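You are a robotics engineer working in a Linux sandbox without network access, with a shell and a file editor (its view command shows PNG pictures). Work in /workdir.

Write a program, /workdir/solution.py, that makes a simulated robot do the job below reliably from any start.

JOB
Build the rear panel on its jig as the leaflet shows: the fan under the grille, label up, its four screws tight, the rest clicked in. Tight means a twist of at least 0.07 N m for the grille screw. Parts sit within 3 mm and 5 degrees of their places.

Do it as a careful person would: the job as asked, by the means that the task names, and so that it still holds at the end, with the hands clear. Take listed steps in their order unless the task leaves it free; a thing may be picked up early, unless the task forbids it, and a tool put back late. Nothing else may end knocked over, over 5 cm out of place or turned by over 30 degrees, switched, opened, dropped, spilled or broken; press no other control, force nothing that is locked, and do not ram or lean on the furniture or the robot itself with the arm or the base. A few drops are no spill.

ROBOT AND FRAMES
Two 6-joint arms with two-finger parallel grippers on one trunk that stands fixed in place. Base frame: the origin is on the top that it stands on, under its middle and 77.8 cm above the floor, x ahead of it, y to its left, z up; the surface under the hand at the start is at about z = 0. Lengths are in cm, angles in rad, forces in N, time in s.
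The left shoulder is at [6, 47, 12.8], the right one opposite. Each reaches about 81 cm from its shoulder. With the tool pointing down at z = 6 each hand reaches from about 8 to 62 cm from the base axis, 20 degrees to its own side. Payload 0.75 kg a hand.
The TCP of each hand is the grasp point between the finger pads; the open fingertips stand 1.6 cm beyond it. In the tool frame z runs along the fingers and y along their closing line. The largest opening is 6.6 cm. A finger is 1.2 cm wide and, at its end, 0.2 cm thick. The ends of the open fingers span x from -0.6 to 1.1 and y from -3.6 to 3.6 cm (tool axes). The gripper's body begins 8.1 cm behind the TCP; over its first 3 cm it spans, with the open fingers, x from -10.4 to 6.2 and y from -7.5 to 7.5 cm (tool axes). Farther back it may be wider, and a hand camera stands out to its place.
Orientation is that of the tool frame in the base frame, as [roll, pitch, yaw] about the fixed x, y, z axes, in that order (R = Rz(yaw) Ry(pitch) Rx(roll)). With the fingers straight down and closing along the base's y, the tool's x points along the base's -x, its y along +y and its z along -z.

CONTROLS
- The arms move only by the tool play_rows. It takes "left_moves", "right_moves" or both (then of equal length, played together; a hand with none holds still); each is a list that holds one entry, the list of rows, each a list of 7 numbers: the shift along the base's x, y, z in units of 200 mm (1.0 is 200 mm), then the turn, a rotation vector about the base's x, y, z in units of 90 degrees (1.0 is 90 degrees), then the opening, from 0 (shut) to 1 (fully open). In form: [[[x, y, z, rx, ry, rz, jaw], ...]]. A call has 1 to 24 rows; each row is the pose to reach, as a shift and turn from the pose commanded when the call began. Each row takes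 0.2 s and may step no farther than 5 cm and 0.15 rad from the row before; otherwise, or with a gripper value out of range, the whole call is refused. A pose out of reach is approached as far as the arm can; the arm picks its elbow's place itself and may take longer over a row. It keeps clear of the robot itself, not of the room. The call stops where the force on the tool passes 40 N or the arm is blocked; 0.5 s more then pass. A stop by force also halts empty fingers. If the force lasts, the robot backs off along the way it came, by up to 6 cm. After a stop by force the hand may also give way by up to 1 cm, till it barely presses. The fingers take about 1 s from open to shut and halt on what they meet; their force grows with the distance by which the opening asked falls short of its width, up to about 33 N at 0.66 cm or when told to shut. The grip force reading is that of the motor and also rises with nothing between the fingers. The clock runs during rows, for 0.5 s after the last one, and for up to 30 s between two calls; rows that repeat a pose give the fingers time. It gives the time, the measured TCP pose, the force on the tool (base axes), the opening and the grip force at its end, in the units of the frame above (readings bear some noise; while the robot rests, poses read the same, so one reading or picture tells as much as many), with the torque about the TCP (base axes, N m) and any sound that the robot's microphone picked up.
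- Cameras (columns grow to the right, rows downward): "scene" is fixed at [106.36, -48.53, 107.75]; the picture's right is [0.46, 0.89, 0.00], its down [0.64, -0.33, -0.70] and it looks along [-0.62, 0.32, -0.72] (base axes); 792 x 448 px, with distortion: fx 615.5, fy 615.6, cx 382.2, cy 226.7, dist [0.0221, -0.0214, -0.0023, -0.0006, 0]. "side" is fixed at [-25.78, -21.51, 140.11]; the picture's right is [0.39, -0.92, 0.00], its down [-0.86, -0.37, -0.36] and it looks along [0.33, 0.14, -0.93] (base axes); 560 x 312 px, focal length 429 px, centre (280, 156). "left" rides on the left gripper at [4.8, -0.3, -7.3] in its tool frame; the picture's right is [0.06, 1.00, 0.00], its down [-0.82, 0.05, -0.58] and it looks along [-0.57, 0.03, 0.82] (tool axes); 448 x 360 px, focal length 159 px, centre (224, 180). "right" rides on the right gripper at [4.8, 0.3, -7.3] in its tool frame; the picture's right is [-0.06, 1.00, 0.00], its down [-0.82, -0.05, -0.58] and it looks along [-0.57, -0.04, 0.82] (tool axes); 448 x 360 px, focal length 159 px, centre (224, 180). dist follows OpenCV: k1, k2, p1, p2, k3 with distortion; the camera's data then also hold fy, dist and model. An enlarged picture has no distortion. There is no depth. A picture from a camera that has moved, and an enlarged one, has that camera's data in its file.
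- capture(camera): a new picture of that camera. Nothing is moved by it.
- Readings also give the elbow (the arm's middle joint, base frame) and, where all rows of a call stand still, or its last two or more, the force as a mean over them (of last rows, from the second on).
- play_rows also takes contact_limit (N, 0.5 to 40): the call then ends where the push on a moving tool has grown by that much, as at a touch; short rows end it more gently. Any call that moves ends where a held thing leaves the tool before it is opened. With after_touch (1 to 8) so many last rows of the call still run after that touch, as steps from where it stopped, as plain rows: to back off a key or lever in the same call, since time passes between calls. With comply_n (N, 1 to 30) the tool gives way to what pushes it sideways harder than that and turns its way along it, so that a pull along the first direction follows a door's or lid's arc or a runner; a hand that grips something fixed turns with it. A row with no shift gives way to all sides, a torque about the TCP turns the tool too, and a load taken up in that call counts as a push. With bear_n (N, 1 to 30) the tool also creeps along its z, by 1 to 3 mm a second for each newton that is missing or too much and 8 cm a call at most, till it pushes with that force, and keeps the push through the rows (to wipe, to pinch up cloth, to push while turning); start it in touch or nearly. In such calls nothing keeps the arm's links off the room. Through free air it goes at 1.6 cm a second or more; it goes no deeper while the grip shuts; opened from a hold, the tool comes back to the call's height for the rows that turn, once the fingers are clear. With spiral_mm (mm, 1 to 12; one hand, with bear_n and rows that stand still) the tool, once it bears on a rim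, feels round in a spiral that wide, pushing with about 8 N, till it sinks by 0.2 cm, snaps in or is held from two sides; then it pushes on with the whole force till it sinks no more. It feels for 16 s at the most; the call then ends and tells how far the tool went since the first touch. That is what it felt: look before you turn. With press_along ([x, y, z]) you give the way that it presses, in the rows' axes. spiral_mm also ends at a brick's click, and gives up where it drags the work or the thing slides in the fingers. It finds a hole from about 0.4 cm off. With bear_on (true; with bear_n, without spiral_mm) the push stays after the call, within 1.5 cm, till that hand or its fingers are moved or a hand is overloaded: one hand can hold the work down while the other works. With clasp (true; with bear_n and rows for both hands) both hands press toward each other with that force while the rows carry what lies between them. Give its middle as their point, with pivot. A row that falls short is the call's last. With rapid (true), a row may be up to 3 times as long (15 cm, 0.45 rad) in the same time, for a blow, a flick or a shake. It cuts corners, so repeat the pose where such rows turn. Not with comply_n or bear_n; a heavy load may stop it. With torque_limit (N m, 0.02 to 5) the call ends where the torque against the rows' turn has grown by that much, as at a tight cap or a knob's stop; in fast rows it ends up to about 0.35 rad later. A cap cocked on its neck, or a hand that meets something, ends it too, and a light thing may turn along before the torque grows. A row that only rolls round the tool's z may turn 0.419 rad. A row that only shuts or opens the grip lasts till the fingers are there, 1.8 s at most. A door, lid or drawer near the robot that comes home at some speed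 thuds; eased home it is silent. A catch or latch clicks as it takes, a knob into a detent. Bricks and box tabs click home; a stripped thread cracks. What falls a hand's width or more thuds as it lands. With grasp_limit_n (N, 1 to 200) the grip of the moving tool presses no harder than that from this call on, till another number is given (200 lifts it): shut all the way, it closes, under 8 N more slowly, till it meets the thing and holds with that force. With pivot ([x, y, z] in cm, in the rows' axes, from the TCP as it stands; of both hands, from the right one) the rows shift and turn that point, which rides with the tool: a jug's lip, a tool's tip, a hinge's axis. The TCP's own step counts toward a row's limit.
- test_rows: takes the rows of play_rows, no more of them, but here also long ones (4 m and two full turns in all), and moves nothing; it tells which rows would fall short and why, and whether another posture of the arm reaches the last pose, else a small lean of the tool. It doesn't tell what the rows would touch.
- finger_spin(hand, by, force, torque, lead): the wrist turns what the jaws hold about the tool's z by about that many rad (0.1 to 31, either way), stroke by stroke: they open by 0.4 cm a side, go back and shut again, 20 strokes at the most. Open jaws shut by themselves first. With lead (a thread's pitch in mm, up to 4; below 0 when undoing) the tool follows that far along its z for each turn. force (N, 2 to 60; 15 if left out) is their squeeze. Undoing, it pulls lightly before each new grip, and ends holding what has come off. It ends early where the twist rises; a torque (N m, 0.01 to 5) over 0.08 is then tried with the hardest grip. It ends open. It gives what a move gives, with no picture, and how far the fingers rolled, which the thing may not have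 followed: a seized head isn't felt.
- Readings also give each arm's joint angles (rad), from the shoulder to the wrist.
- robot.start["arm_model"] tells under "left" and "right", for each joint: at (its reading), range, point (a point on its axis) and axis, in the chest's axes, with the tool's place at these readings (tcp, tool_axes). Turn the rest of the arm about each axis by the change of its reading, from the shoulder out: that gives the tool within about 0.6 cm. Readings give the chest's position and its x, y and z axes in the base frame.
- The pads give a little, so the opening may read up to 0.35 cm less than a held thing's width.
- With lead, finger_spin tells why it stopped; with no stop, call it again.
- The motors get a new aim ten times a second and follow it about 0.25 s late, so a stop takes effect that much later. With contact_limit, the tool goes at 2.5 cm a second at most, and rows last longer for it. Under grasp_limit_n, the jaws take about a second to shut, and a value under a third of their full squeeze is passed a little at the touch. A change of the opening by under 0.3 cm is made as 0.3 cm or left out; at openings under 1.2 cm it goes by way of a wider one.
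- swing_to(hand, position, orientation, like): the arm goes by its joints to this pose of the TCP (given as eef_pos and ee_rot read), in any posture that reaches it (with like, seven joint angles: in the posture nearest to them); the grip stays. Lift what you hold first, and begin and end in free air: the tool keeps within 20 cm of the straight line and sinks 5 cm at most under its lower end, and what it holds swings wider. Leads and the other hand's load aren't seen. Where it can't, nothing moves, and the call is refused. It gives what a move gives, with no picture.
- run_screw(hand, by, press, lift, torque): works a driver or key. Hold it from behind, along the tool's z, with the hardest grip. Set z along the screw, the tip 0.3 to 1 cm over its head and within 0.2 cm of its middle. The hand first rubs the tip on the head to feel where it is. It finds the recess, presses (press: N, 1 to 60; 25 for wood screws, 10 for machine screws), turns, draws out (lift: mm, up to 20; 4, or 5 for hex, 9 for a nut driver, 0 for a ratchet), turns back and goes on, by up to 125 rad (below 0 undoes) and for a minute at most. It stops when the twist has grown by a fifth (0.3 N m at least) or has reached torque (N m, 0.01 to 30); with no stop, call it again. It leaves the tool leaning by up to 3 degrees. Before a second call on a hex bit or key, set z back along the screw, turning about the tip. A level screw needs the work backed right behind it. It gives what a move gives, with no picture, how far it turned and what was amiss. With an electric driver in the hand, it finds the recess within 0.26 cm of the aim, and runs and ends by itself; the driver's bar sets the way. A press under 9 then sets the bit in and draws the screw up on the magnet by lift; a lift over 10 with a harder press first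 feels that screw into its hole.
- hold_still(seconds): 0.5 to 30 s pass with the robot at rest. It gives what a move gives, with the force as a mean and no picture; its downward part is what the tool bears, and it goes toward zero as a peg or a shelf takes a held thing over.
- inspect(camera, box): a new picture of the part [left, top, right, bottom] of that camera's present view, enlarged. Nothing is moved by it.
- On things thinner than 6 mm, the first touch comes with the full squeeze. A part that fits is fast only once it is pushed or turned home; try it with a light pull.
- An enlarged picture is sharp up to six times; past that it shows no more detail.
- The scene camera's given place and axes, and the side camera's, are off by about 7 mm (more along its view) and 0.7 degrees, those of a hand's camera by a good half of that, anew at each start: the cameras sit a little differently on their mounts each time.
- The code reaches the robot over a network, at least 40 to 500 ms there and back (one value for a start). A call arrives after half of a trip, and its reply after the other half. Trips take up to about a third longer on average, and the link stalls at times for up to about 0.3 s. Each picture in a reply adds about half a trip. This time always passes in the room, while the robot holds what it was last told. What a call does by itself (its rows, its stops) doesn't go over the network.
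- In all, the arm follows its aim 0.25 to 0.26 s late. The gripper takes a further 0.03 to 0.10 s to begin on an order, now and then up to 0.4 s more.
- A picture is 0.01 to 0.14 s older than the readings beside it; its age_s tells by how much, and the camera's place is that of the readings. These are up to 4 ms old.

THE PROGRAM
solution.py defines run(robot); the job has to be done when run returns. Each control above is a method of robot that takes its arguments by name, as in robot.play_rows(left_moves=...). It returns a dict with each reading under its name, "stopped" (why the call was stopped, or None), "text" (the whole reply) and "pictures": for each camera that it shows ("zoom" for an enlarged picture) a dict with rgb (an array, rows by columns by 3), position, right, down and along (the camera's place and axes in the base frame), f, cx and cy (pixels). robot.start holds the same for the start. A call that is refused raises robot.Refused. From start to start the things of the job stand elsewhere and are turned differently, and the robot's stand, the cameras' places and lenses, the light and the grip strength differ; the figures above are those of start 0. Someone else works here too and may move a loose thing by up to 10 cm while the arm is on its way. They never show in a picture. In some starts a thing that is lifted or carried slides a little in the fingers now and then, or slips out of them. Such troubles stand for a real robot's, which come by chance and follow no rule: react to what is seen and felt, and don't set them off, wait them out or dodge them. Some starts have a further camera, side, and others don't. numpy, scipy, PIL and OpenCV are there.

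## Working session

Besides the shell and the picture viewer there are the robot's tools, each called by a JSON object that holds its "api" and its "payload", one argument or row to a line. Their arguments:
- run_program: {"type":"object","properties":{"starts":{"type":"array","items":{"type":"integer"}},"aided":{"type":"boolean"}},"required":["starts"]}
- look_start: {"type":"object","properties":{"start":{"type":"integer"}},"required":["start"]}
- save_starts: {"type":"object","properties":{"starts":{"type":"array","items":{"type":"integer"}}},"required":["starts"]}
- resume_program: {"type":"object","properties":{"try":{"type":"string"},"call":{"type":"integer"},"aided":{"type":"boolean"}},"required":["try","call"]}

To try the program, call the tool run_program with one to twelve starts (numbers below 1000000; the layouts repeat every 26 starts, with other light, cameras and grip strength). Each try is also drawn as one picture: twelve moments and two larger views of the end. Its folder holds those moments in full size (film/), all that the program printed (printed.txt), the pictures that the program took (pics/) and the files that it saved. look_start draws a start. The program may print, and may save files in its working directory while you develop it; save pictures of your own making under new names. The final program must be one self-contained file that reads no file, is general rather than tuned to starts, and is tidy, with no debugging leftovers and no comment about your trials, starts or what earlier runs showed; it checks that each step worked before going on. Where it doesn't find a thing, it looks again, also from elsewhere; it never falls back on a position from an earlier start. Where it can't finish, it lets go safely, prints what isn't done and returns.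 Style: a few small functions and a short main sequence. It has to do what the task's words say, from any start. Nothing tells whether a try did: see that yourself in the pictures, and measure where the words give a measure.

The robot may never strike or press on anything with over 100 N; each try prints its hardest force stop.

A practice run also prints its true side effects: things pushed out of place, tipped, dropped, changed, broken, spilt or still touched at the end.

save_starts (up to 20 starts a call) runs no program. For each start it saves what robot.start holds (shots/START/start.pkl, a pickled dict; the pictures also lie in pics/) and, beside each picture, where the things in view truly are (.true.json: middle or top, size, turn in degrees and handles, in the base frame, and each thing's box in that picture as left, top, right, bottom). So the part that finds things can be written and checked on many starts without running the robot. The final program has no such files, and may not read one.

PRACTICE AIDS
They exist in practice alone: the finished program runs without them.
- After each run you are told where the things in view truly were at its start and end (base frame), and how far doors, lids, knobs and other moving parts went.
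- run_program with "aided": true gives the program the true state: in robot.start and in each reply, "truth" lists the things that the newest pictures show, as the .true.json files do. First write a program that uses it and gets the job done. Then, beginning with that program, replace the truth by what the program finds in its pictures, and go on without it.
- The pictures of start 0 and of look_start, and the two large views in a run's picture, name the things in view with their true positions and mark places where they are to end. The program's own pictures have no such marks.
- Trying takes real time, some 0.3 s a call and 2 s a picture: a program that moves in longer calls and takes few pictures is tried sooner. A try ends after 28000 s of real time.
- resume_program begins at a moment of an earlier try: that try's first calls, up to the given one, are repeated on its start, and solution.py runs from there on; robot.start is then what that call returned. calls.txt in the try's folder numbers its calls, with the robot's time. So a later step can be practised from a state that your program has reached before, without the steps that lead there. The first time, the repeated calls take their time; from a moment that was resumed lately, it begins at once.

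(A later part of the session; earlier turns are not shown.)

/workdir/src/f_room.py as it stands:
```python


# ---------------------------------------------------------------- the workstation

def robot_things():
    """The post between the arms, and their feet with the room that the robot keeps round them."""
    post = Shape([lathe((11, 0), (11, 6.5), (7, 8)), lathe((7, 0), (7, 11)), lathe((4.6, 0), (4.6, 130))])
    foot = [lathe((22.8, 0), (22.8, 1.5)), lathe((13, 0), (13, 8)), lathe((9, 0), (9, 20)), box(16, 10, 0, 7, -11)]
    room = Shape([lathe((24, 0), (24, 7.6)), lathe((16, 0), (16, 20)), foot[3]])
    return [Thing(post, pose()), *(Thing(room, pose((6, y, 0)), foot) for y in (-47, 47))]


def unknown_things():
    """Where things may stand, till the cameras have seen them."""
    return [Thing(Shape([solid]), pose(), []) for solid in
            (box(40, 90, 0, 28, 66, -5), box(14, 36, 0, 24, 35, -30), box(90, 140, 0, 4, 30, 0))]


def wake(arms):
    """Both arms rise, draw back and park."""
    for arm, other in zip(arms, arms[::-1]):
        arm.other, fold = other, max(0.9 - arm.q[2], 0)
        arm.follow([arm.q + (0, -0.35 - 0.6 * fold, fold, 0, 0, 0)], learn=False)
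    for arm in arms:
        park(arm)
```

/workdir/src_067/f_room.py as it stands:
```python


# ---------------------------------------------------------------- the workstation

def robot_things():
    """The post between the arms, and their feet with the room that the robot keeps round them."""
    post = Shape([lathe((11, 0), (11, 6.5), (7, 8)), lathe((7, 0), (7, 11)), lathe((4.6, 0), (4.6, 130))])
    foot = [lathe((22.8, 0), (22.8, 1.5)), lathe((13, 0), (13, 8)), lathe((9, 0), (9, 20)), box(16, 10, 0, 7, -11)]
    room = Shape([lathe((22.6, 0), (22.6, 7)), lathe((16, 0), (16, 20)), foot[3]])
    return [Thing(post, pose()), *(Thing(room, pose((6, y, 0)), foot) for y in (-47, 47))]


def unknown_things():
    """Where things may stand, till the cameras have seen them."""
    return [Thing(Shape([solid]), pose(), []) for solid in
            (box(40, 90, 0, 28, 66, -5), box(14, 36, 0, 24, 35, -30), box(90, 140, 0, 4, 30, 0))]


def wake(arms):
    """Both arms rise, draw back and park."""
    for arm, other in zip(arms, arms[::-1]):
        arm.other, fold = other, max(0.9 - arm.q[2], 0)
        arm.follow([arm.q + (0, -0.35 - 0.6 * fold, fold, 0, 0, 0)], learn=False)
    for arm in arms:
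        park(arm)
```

```bash
cd /workdir && sed -n '40,70p' w/t4.py; (timeout 560 python w/t4.py $(seq 0 2 25) > /tmp/a0.txt & timeout 560 python w/t4.py $(seq 1 2 25) > /tmp/a1.txt; wait); cat /tmp/a0.txt /tmp/a1.txt | grep -o "^[0-9]* \|[a-z]*[:]\?[^|;]*\(FAIL\|<<MS\)[^|;]*" | tr '\n' ' ' | cut -c1-3000; head -c 600 /tmp/a0.txt
```

```text
        if final or not direct: return out
    return out+'LOOP'
if __name__=='__main__':
  for s in map(int,sys.argv[1:]):
    arms,things,J=world(s); F=J@pose(PANEL_LEVEL*Z); t0=time.time(); o=[]
    for p in parts(things,SCREWS):
        if p.middle()[2]>1.1: o.append('clear '+moves(arms,p,F@SCREWS.seats[0],False))
    for k in KINDS:
        o.append(k.name[:4]+': '+', '.join(moves(arms,p,F@seat) for p,seat in zip(parts(things,k),k.seats)))
    print(s,'%.0fs'%(time.time()-t0),' | '.join(o),flush=True)
0   scre:  FAIL@[33. -9.], R45/30 , <<MS r8 roll 0.03 skew 0.72 w 1.10 3s>>  2  4  6  8  10   scre: R3/3 R45/30 , R0/0 R45/30 , L45/30 , <<MS r20 roll 0.00 skew 0.77 w 0.85 1s>>  12   rock:  FAIL@[61. 18.]  14  16  18   scre: R0/0 R45/30 , R0/0 R45/30 , R39/36 ,  FAIL@[34. -4.]   slot: L0/0 R0/0 , <<MS l10 roll 0.04 skew 0.15 w 0.97 9s>>, R0/0 , L0/0 R0/0  20  22   clear <<MS r6 roll -0.11 skew 0.21 w 1.35 10s>>   scre: R45/31 , R0/0 R45/30 , <<MS r21 roll -0.01 skew 0.42 w 1.90 6s>>  24   grom: <<MS r13 roll 0.20 skew 0.64 w 2.30 14s>>, R0/0    slot: L0/0 R0/0 , L0/0 R0/0 , <<MS l61 roll 0.14 skew 0.16 w 0.47 13s>>, L0/0 R0/0  1  3  5  7  9  11  13   scre: <<MS r23 roll -0.02 skew 0.52 w 1.35 2s>>, R45/30 , R3/3 R45/30 , R3/3 R45/30    slot: <<MS r27 roll -0.04 skew 0.39 w 0.97 24s>>, L0/0 R0/0 , L0/0 R0/0 , L0/0 R0/0  15  17  19   fan:  FAIL@[56. 26.]   scre:  FAIL@[19. 12.], R39/36 , R45/30 , R45/30   21  23   rock: <<MS l19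 roll -0.05 skew 0.41 w 2.19 2s>>  25   slot: <<MS l20 roll 0.01 skew 0.34 w 0.97 13s>>, L0/0 , L10/10 (q3 0.62), L10/10 R0/0  
0 25s clear R0/0  | fan: L0/0  | pane: L0/0  | scre:  FAIL@[33. -9.], R45/30 , <<MS r8 roll 0.03 skew 0.72 w 1.10 3s>> | rock: L40/42 L0/0  | inle: L0/0  | port: L0/0  | grom: R0/0 , R0/0  | slot: L0/0 R0/0 , L0/0 R0/0 , L0/0 R0/0 , L50/50 R0/0 
2 21s clear R3/3  | clear R0/0  | fan: L0/0  | pane: R0/0  | scre: R45/30 , R39/36 , R45/30  | rock: L40/42 L0/0  | inle: L0/0  | port: L0/0  | grom: R0/0 , R0/0  | slot: L0/0 R0/0 , L0/0 R0/0 , R20/20 (q3 0.59), L0/0 R0/0 
4 35s clear L2/2  | clear R0/0  | clear R0/0  | fan: L10/10  | pane: L0/0  | scre: L0/0 L45/30 , R45/30 , R39/36  | rock: L34/48 L
```

```bash
cd /workdir && wc -l src/*.py && ls runs | tail -15
```

```text
  111 src/a_geom.py
  216 src/b_vision.py
   64 src/c_models.py
  276 src/d_arm.py
  116 src/e_calib.py
   25 src/f_room.py
   74 src/g_kinds.py
  201 src/h_find.py
  110 src/i_plan.py
  222 src/j_handle.py
  151 src/k_job.py
 1566 total
064_start0
065_start0
066_start0
067_start0
067_start1
067_start10
067_start11
067_start2
067_start3
067_start4
067_start5
067_start6
067_start7
067_start8
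067_start9
```

```bash
cd /workdir && cat src/k_job.py
```

```text
# ---------------------------------------------------------------- tightening

SWEEP, SLACK = 2.65, 1.7                             # of a stroke either way; the opening between strokes
TWIST, MOST_TWIST = 0.10, 0.35                       # N m read at a tight screw, the wrist's friction included; to stop at
THREAD, PITCH = 6 * 2 * np.pi, 0.07                  # the turn that takes a standing screw to its seat


def roll(arm, angle, rows, **options):
    """Turns the last joint alone to that angle; higher is clockwise from above."""
    aims = np.tile(inverse(arm.aim, arm.sign), (2, 1))
    aims[1, 5] = arm.sign * angle
    arm.play(np.linspace(*aims, 1 + rows)[1:], **options)


def over_screw(arm, seat):
    """The upright hand round a screw, its finger ends on the sheet and its last joint wound back."""
    T = pose(seat[:3, 3] + (SCREWS.entry - 0.05) * Z) @ DOWN @ pose(-TIP[2] * Z)
    return T @ pose(turn=(-SWEEP - arm.sign * arm.joints(T)[5]) * Z)


def stroke(arm, screw, hold, angle, force):
    """Pinches the screw, the fingers pressing on the sheet with that force, and turns it. Gives the twist it met."""
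    roll(arm, -SWEEP, 1 + int((arm.sign * arm.q[5] + SWEEP) / 0.39))
    arm.alight(hold, TIP * Z, 0.08, 0)
    arm.jaw = 0
    arm.press(arm.q, TIP, force)
    gripped = arm.opening > 0.7
    if gripped:
        roll(arm, angle - SWEEP, 10 + int(2 * angle), torque_limit=MOST_TWIST)
        screw.turned += arm.sign * arm.q[5] + SWEEP
    twist = arm.twist
    arm.grip(SLACK)
    if not gripped:
        back_off(arm)
        raise Trouble('the fingers miss the screw')
    return twist


def tighten(arms, doubt, screw, seat):
    """Runs a screw down with the fingers, then tightens it in the middle of their pads, where they hold best."""
    arm = max(arms, key=lambda arm: arm.gaps(arm.joints(over_screw(arm, seat))[None], SLACK, 0, arm.things)[0])
    arm.jaw, twists = SLACK, [0, 0, 0]
    arm.travel(raised(over_screw(arm, seat), 2))
    seen = in_seat(arm, screw, raised(seat, -PITCH * min(screw.turned, THREAD) / 2 / np.pi))
    if seen is None and doubt > 1:
        raise Lost(screw)
    hold = over_screw(arm, seat if seen is None else pose((*seen[:2, 3], seat[2, 3])))
    arm.settle(raised(hold, 0.8), point=TIP * Z)
    while screw.turned < THREAD - 1:
        stroke(arm, screw, hold @ pose(-0.1 * X), min(2 * SWEEP, THREAD - screw.turned), 3)
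    while np.mean(twists[-3:]) < TWIST and len(twists) < 10:
        stroke(arm, screw, hold @ pose(-TIP[0] * X), 1.1, 26)
        twists.append(stroke(arm, screw, hold @ pose(-TIP[0] * X), 0.8, 3))
    back_off(arm)
    seen = in_seat(arm, screw, raised(seat, -PITCH * THREAD / 2 / np.pi))
    screw.tight = np.mean(twists[-3:]) >= TWIST and (seen is None or seen[2, 3] < screw.T[2, 3] + 0.2)


# ---------------------------------------------------------------- the job

PATIENCE = 30                                        # tries at one step


def loose(things, kind):
    return [part for part in parts(things, kind) if not part.home]


def install(arms, doubt, kind, seat):
    """Moves a part of this kind toward the seat, and into it if it can."""
    things = arms[0].things
    if not loose(things, kind):
        search(arms, things, seat[:3, 3], [kind])
    choice = sorted(loose(things, kind), key=lambda part: norm(part.middle() - seat[:3, 3]))
    if not choice:
        raise Trouble('no %s is to be found' % kind.name)
    move(arms, doubt, choice[doubt // 2 % len(choice)], seat, True)


def pending(things, mounted):
    """The steps that are not done, in the leaflet's order: each a name, a function and its arguments."""
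    for part in [part for kind in KINDS for part in loose(things, kind)]:
        if ground(things, part.middle()) == 1 and part.kind is not PANELS:
            yield 'clear the jig', move, part, mounted @ part.kind.seats[0], False
    for kind in KINDS:
        seated = {number: part for number, seat in enumerate(kind.seats) for part in parts(things, kind)
                  if part.home and norm((part.T - mounted @ seat)[:3, 3]) < 1}
        for number, seat in enumerate(kind.seats):
            if number not in seated:
                yield 'fit %s %d' % (kind.name, number + 1), install, kind, mounted @ seat
        for number, seat in enumerate(kind.seats if kind is SCREWS else []):
            if number not in seated or not seated[number].tight:
                yield 'tighten screw %d' % (number + 1), tighten, seated.get(number), mounted @ seat


def free_hands(arms):
    """Lifts a hand that is left close to something, and puts down what it holds."""
    for arm in arms:
        if arm.gaps(arm.q[None], arm.opening, 0)[0] < 0.5:
            arm.slide(raised(arm.tool(), HOVER), learn=False)
        if arm.load:
            put_aside(arm)


def build(arms, things, mounted):
    """Takes the first open step till none is left. After a mishap it frees the hands and finds what was lost."""
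    tries, doubts, lost = Counter(), Counter(), []
    while pending_step := next(pending(things, mounted), None):
        name, step, *arguments = pending_step
        tries[name] += 1
        if tries[name] > PATIENCE:
            return
        try:
            free_hands(arms)
            if lost:
                search(arms, things, lost[-1].middle(), [lost.pop().kind])
            else:
                step(arms, doubts[name], *arguments)
        except (Trouble, arms[0].robot.Refused) as trouble:
            print('%s: %s' % (name, trouble))
            doubts[name] += 1
            if isinstance(trouble, Lost):
                things.remove(trouble.part)
                lost.append(trouble.part)


def withdraw(arms):
    """Puts down what is still held and parks both arms, as far as that can be done."""
    for step in (free_hands, lambda arms: park(arms[0]), lambda arms: park(arms[1])):
        try:
            step(arms)
        except (Trouble, arms[0].robot.Refused) as trouble:
            print('While withdrawing:', trouble)


def run(robot):
    unknown = unknown_things()
    things = robot_things() + unknown
    arms = [Arm(robot, side, things) for side in ('left', 'right')]
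    try:
        wake(arms)
        jig = calibrate(arms, things)
        survey(arms, things, jig, unknown)
        mounted = raised(jig.T, PANEL_LEVEL)
        build(arms, things, mounted)
        undone = [name for name, *_ in pending(things, mounted)]
    except (Trouble, robot.Refused) as trouble:
        undone = ['the panel, as %s' % trouble]
    withdraw(arms)
    print('Not done: ' + ', '.join(undone) if undone else 'The rear panel is built.')
```

```bash
cd /workdir && ls runs/067_start1 && cat exp/full.py w/harness.py w/trace.py && tail -30 runs/067_start1/printed.txt | cut -c1-200
```

```text
calls.txt
ck_clearthejig.pkl
ck_end.pkl
ck_fan1.pkl
ck_grommet1.pkl
ck_grommet2.pkl
ck_inlet1.pkl
ck_panel1.pkl
ck_portblank1.pkl
ck_rocker1.pkl
ck_screw1.pkl
ck_screw2.pkl
ck_screw3.pkl
ck_screw4.pkl
ck_slotblank1.pkl
ck_slotblank2.pkl
ck_slotblank3.pkl
ck_slotblank4.pkl
ck_t1.pkl
ck_t2.pkl
ck_t3.pkl
ck_t4.pkl
dbg
dev.txt
film
film.png
fits.pkl
pics
printed.txt
replies.pkl
solution.py
views.pkl
def experiment(robot): _run(robot)


# ================================================================ DEV HARNESS (not in the final file)
import pickle, time, os, traceback
from PIL import Image
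np.set_printoptions(precision=2, suppress=True, linewidth=200)
DEV = dict(n=0, calls=0, log=open('dev.txt', 'w'), truth={}, views=[], fits=[], replies=[], t0=time.time())
def dlog(*a): print('[%d]' % DEV['calls'], *a, file=DEV['log'], flush=True)
def say(*a): print('[%d]' % DEV['calls'], *a); dlog(*a)
def extra(text): return ' | '.join(t for t in text.split('\n') if not t.startswith(('left_', 'right_', 'chest', 'time', 'pictures')) and 'joints allow' not in t and 'stops so far' not in t and 'of its own' not in t and t)
class Spy:
    def __init__(s, robot): s.r = robot; s.start = robot.start; s.Refused = robot.Refused; s.take(robot.start)
    def take(s, r):
        if r.get('truth') is not None: DEV['truth'] = r['truth']; note_truth()
        if 'left_ft_force' in r: DEV['force'] = {k: r[k + '_ft_force'] for k in ('left', 'right')}
    def __getattr__(s, name):
        def call(**k):
            DEV['calls'] += 1
            r = getattr(s.r, name)(**k); s.take(r); DEV['last'] = r
            if name not in ('capture', 'inspect', 'test_rows'):
                DEV['replies'].append(dict({k: v for k, v in r.items() if k not in ('pictures', 'text', 'truth')}, call=DEV['calls']))
                side = k.get('hand') or ('left' if 'left_moves' in k else 'right')
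                dlog(name, side, {a: (len(b[0]) if a.endswith('moves') else np.round(b, 2).tolist() if not isinstance(b, str) else b) for a, b in k.items()}, 't', r.get('time'), r[side + '_eef_pos'], 'F', r[side + '_ft_force'], 'w', r[side + '_gripper_width'], r[side + '_grasp_force'], r['stopped'] or '', extra(r['text']))
            elif name == 'test_rows': dlog(name, extra(r['text']))
            return r
        return call
def draw(view, items, tag, k=1):
    im = cv2.resize((255 * (view.rgb / 255.) ** .75).astype(np.uint8), None, fx=k, fy=k)
    for (sh, T), col in zip(items, [(255, 0, 0), (255, 255, 0), (0, 255, 255)] * 20):
        P, _ = sh.visible_edges(view, T, 3); uv = ((view.project(apply(T, P)) + .5) * k).astype(int); im[uv[:, 1], uv[:, 0]] = col
    im = np.ascontiguousarray(im[::-1, ::-1]); cv2.putText(im, '%d %s' % (DEV['calls'], tag), (2, 12), 0, .45, (255, 255, 0), 1)
    os.makedirs('dbg', exist_ok=True); DEV['n'] += 1
    Image.fromarray(im).save('dbg/%04d_%03d_%s.jpg' % (DEV['calls'], DEV['n'] % 1000, tag.split()[0]), quality=92)
def shape_name(sh): return next((k.lower() for k, v in globals().items() if v is sh and k.isupper()), 'x')
_seek = seek
def seek(view, shape, guess, *a, **k):
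    f = _seek(view, shape, guess, *a, **k); d = between(guess, f.T); d[3:] *= 57.3
    dlog('fit', shape_name(shape), 'share %.2f' % f.share, 'moved', d, 'at', f.T[:3, 3])
    if DEV.get('quiet'): return f
    DEV['fits'].append(dict(view=len(DEV['views']) - 1, shape=shape_name(shape), guess=guess, args=a, T=f.T, share=f.share, blockers=[(shape_name(s), T) for s, T in view.blockers]))
    draw(view, [(shape, f.T)], '%s %.2f' % (shape_name(shape), f.share))
    return f
_look = Arm.look
def _look2(s, *a, **k):
    v = _look(s, *a, **k)
    DEV['views'].append(dict(call=DEV['calls'], side=s.side, rgb=v.rgb, f=v.f, cx=v.centre[0] + .5, cy=v.centre[1] + .5, T=v.T, tool=s.tool(), w=s.opening, q=s.q, pic=camera_pose(list(DEV['last']['pictures'].values())[0]), tag=DEV.get('tag'), truth=DEV['truth']))
    return v
Arm.look = _look2
BY_NAME = {k.name: k for k in KINDS}
SHAPES = {k: v for k, v in globals().items() if isinstance(v, Shape)}
def save(tag, arms, things, **more):
    st = dict(call=DEV['calls'], more=more, arms=[{k: (things.index(v) if k == 'load' and v else v) for k, v in vars(a).items() if k not in ('robot', 'things', 'other')} for a in arms],
              things=[{**vars(t), 'kind': t.kind.name, 'shape': None} if isinstance(t, Part) else {**vars(t), 'shape': next((k for k, v in SHAPES.items() if v is t.shape), t.shape.solids)} for t in things])
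    pickle.dump(st, open('ck_%s.pkl' % tag, 'wb')); dlog('checkpoint', tag, DEV['calls'])
def restore(robot, run, tag):
    import glob
    st = pickle.load(open(glob.glob('/workdir/runs/%s/ck_%s.pkl' % (run if 'start' in run else run + '_*', tag))[0], 'rb')); DEV['calls'] = st['call']; things = []; arms = []
    for d in st['things']:
        t = Part(BY_NAME[d['kind']], None) if 'kind' in d else Thing(SHAPES[d['shape']] if isinstance(d['shape'], str) else Shape(d['shape']), None)
        vars(t).update({k: v for k, v in d.items() if k not in ('kind', 'shape') and not (k == 'cover' and 'kind' in d)}); things.append(t)
    things[:3] = robot_things()
    for d in st['arms']:
        a = Arm.__new__(Arm); vars(a).update(d, robot=robot, things=things); a.posture = list(robot.start[a.side + '_joint angles']); a.load = None if d['load'] is None else things[d['load']]; arms.append(a)
    arms[0].other, arms[1].other = arms[::-1]
    DEV['more'] = st['more']
    return arms, things, next(t for t in things if t.shape is JIG)
NAMES = {'exhaust fan': 'fan', 'rear panel': 'panel', 'grille screw': 'screw', 'power inlet': 'inlet', 'snap-in rocker': 'rocker', 'grommet': 'grommet', 'port blank': 'port blank', 'slot blank': 'slot blank'}
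def true_part(t):
    k = BY_NAME[NAMES[t['name']]]; R = spin(Z, t['yaw'] + 90 * (k is SLOT_BLANKS)) @ spin(X if k is ROCKERS else Y, t['tilt'])
    return Part(k, pose(t['centre']) @ R @ pose(-k.shape.middle))
def truth(name): return [(t['centre'], t['yaw'], t['tilt']) for t in DEV['truth'] if name in t['name'] and 'yaw' in t]
def snap(arm, tag, point=None, size=8):
    v = arm.look(apply(arm.tool(), TIP) if point is None else point, size); draw(v, [], tag); return v
def deg(d): return np.r_[d[:3], np.degrees(d[3:])]
_run = run
def run(robot):
    try: experiment(Spy(robot))
    except Enough: print('enough')
    except Exception: print(traceback.format_exc()[-700:])
    finally:
        pickle.dump(DEV['views'], open('views.pkl', 'wb')); pickle.dump(DEV['replies'], open('replies.pkl', 'wb')); pickle.dump(DEV['fits'], open('fits.pkl', 'wb')); print('real %.0f s, %d calls' % (time.time() - DEV['t0'], DEV['calls']))
def relocate(part, off=(.68, .15, 0)):
    ts = [true_part(t) for t in DEV['truth'] if NAMES.get(t['name']) == part.kind.name and 'yaw' in t]
    part.T = pose(off) @ min(ts, key=lambda t: norm(t.T[:3, 3] - part.T[:3, 3])).T
def force(arm): return DEV['force'][arm.side]
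_follow = Arm.follow
def _follow2(s, path, *a, **k):
    q0 = s.q; r = _follow(s, path, *a, **k); m = lambda v: (np.array(v) * 1000).round().astype(int).tolist()
    dlog('   follow want', m(path[-1] - q0), 'miss', m(path[-1] - s.q), 'aim-q', m(inverse(s.aim, s.sign) - s.q), 'tip miss', (between(s.tool() @ pose(TIP), s.tool(path[-1]) @ pose(TIP))[:3]).round(2))
    return r
Arm.follow = _follow2
def nearest_twin(part, T): return min(T @ part.kind.twins, key=lambda t: norm(between(t, part.T)[3:]))
def said(r): return extra(r['text'])
def of(things, k): return [t for t in things if getattr(t, 'kind', None) is k]

_identify = identify
def identify(view, patch, free, kinds, things):
    DEV['quiet'] = True; r = _identify(view, patch, free, kinds, things); DEV['quiet'] = False
    dlog('identify', '%.2f' % r[0], r[2] and (r[2].name, apply(r[1], r[2].shape.middle), r[1][:3, 2]), 'area', patch.sum())
    if r[2] or patch.sum() > 400:
        v = View(dict(rgb=view.rgb.copy(), f=view.f, cx=view.centre[0] + .5, cy=view.centre[1] + .5), view.T, view.blockers)
        v.rgb[(cv2.dilate(patch, np.ones((3, 3))) - patch) > 0] = (0, 255, 255)
        draw(v, [(r[2].shape, r[1])] if r[2] else [], 'id %s %.2f' % (r[2] and r[2].name, r[0]))
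    return r
def note_truth():
    for t in DEV['truth']:
        if t['name'] in NAMES and 'yaw' in t: DEV.setdefault('all', {})[t['name'], tuple(np.round(t['centre']))] = t
def compare(things):
    ts = [true_part(t) for t in DEV.get('all', {}).values()]; ps = [t for t in things if isinstance(t, Part)]; out = []
    pairs = [(p, min([t for t in ts if t.kind is p.kind] or [p], key=lambda t: norm(t.middle() - p.middle()))) for p in ps]
    off = np.median([p.middle() - t.middle() for p, t in pairs], 0)
    for p, t in pairs:
        d = norm(p.middle() - t.middle() - off); a = min(np.degrees(norm(between(p.T @ w, t.T)[3:])) for w in p.kind.twins)
        if p.kind is SCREWS: a = min(np.degrees(np.arccos(np.clip(p.T[:3, 2] @ (spin(Z, f) @ t.T)[:3, 2], -1, 1))) for f in (0, 90, 180, 270))
        if p.kind is ROCKERS: a = min(a, np.degrees(norm(between(p.T, t.T @ spin(X, -164))[3:])))
        if d > .35 or a > 12: out.append('%s at %s off %.2f cm %.0f deg' % (p.kind.name, p.middle().round(1), d, a))
    return off, out

# ---- dev tracing of the handling
def true_near(part):
    ts = [t for t in DEV['truth'] if NAMES.get(t['name']) == part.kind.name and 'yaw' in t]
    t = min(ts, key=lambda t: norm(t['centre'] - part.middle()), default=None)
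    return t and (t['centre'], t['yaw'], t['tilt'])
_plan = plan
def plan(arms, part, goal, direct, doubt):
    t0 = time.process_time(); r = _plan(arms, part, goal, direct, doubt)
    if not r: dlog('PLAN none', part.kind.name, part.middle()); DEV.pop('grip', 0); return r
    arm, g, a, b, final = r; G = part.kind.grips[g]
    lean = lambda T: np.degrees(np.arccos(-(T @ G)[2, 2]))
    dlog('PLAN', part.kind.name, arm.side, 'from', part.middle().round(1), 'to', b[:3, 3].round(1), 'z %.2f' % b[2, 2], 'final', final, 'lean %.0f %.0f' % (lean(a), lean(b)), 'w', part.kind.widths[g], '%.1f s' % (time.process_time() - t0)); DEV['grip'] = G
    return r
_gauge = gauge
def gauge(arm):
    h = arm.held; _gauge(arm); d = deg(between(arm.tool() @ h, arm.tool() @ arm.held))
    dlog('GAUGE', arm.load.kind.name, 'change', d, 'vs nominal', deg(between(inv(DEV['grip']), arm.held)) if 'grip' in DEV else '', 'w', arm.opening, 'depth %.2f' % apply(inv(arm.camera(arm.q, arm.errors)), arm.load.middle())[2])
_fit_in = fit_in
def fit_in(arm, seat):
    part = arm.load; _fit_in(arm, seat); dlog('FITTED', part.kind.name, part.middle(), true_near(part))
def wrap(name):
    f = globals()[name]
    def g(arm, seat):
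        r = f(arm, seat); dlog('ENTER', name, r, deg(between(seat, arm.tool() @ arm.held)), force(arm), 'snap' in arm.said); return r
    globals()[name] = g
for n in ('lay_in', 'click_in', 'stand_in'): wrap(n)
_thumb = thumb
def thumb(arm, seat): dlog('THUMB'); return _thumb(arm, seat)
_makeshift = makeshift
def makeshift(arms, part):
    arm, g, w = _makeshift(arms, part); T = part.T @ g
    dlog('PLAN makeshift', arm.side, 'w', w, 'lean %.0f' % np.degrees(np.arccos(-T[2, 2])), 'room %.2f' % arm.gaps(arm.joints(raised(T, .3))[None], gape(w), .4, [part])[0]); return arm, g, w
_print = print
def print(*a, **k):
    if k.get('file') is None and not str(a[0]).startswith('['): dlog('PRINT', *a); DEV['troubles'] = DEV.get('troubles', 0) + 1; a = ('[%d]' % DEV['calls'], *a)
    _print(*a, **k)
_in_seat = in_seat
def in_seat(arm, part, seat):
    T = _in_seat(arm, part, seat); dlog('SEATED', part.kind.name, T is not None and deg(between(seat, T)), true_near(part)); return T
_stroke = stroke
def stroke(arm, screw, hold, angle, force):
    r = _stroke(arm, screw, hold, angle, force); p = DEV['replies'][-2]
    dlog('STROKE', force, '%.2f' % r, 'turned %.2f' % screw.turned, 'w', p[arm.side + '_gripper_width'], 'M', p[arm.side + '_moment'][2], 'Fz', p[arm.side + '_ft_force'][2])
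    return r
class Enough(Exception): pass
_pending = pending
def pending(things, mounted):
    for s in _pending(things, mounted):
        if s[0] != DEV.get('step') and 'arms' in DEV:
            if not any(a.load for a in DEV['arms']): save(s[0].replace('fit ', '').replace('tighten screw', 't').replace(' ', ''), DEV['arms'], things)
            dlog('STEP', s[0]); DEV['step'] = s[0]
            if DEV.get('verbose'): say('STEP', s[0])
            if DEV.get('until') and DEV['until'] in s[0]: raise Enough
        DEV['seen'] = DEV.get('seen', []) + [s[0]]
        if DEV.get('troubles', 0) > DEV.get('limit', 7) and 'arms' in DEV: raise Enough
        yield s
_build = build
def build(arms, things, mounted):
    DEV['arms'] = arms; DEV['tag'] = 'work'
    try: _build(arms, things, mounted)
    finally: DEV.pop('arms'); save('end', arms, things)
def go(robot, run, tag, until=None):
    arms, things, jig = restore(robot, run, tag); DEV['until'] = until
    try: build(arms, things, raised(jig.T, PANEL_LEVEL)); withdraw(arms)
    except Enough: pass
    say('undone', [s[0] for s in _pending(things, raised(jig.T, PANEL_LEVEL))][:3])
[162] clear the jig: the screw is not where it was
[490] fit screw 3: the screw does not go in
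[1313] fit rocker 1: the rocker does not go in
[1322] clear the jig: the rocker is not where it was
[1573] fit grommet 1: the grommet does not go in
[1814] The rear panel is built.
[1814] real 2067 s, 1814 calls
```

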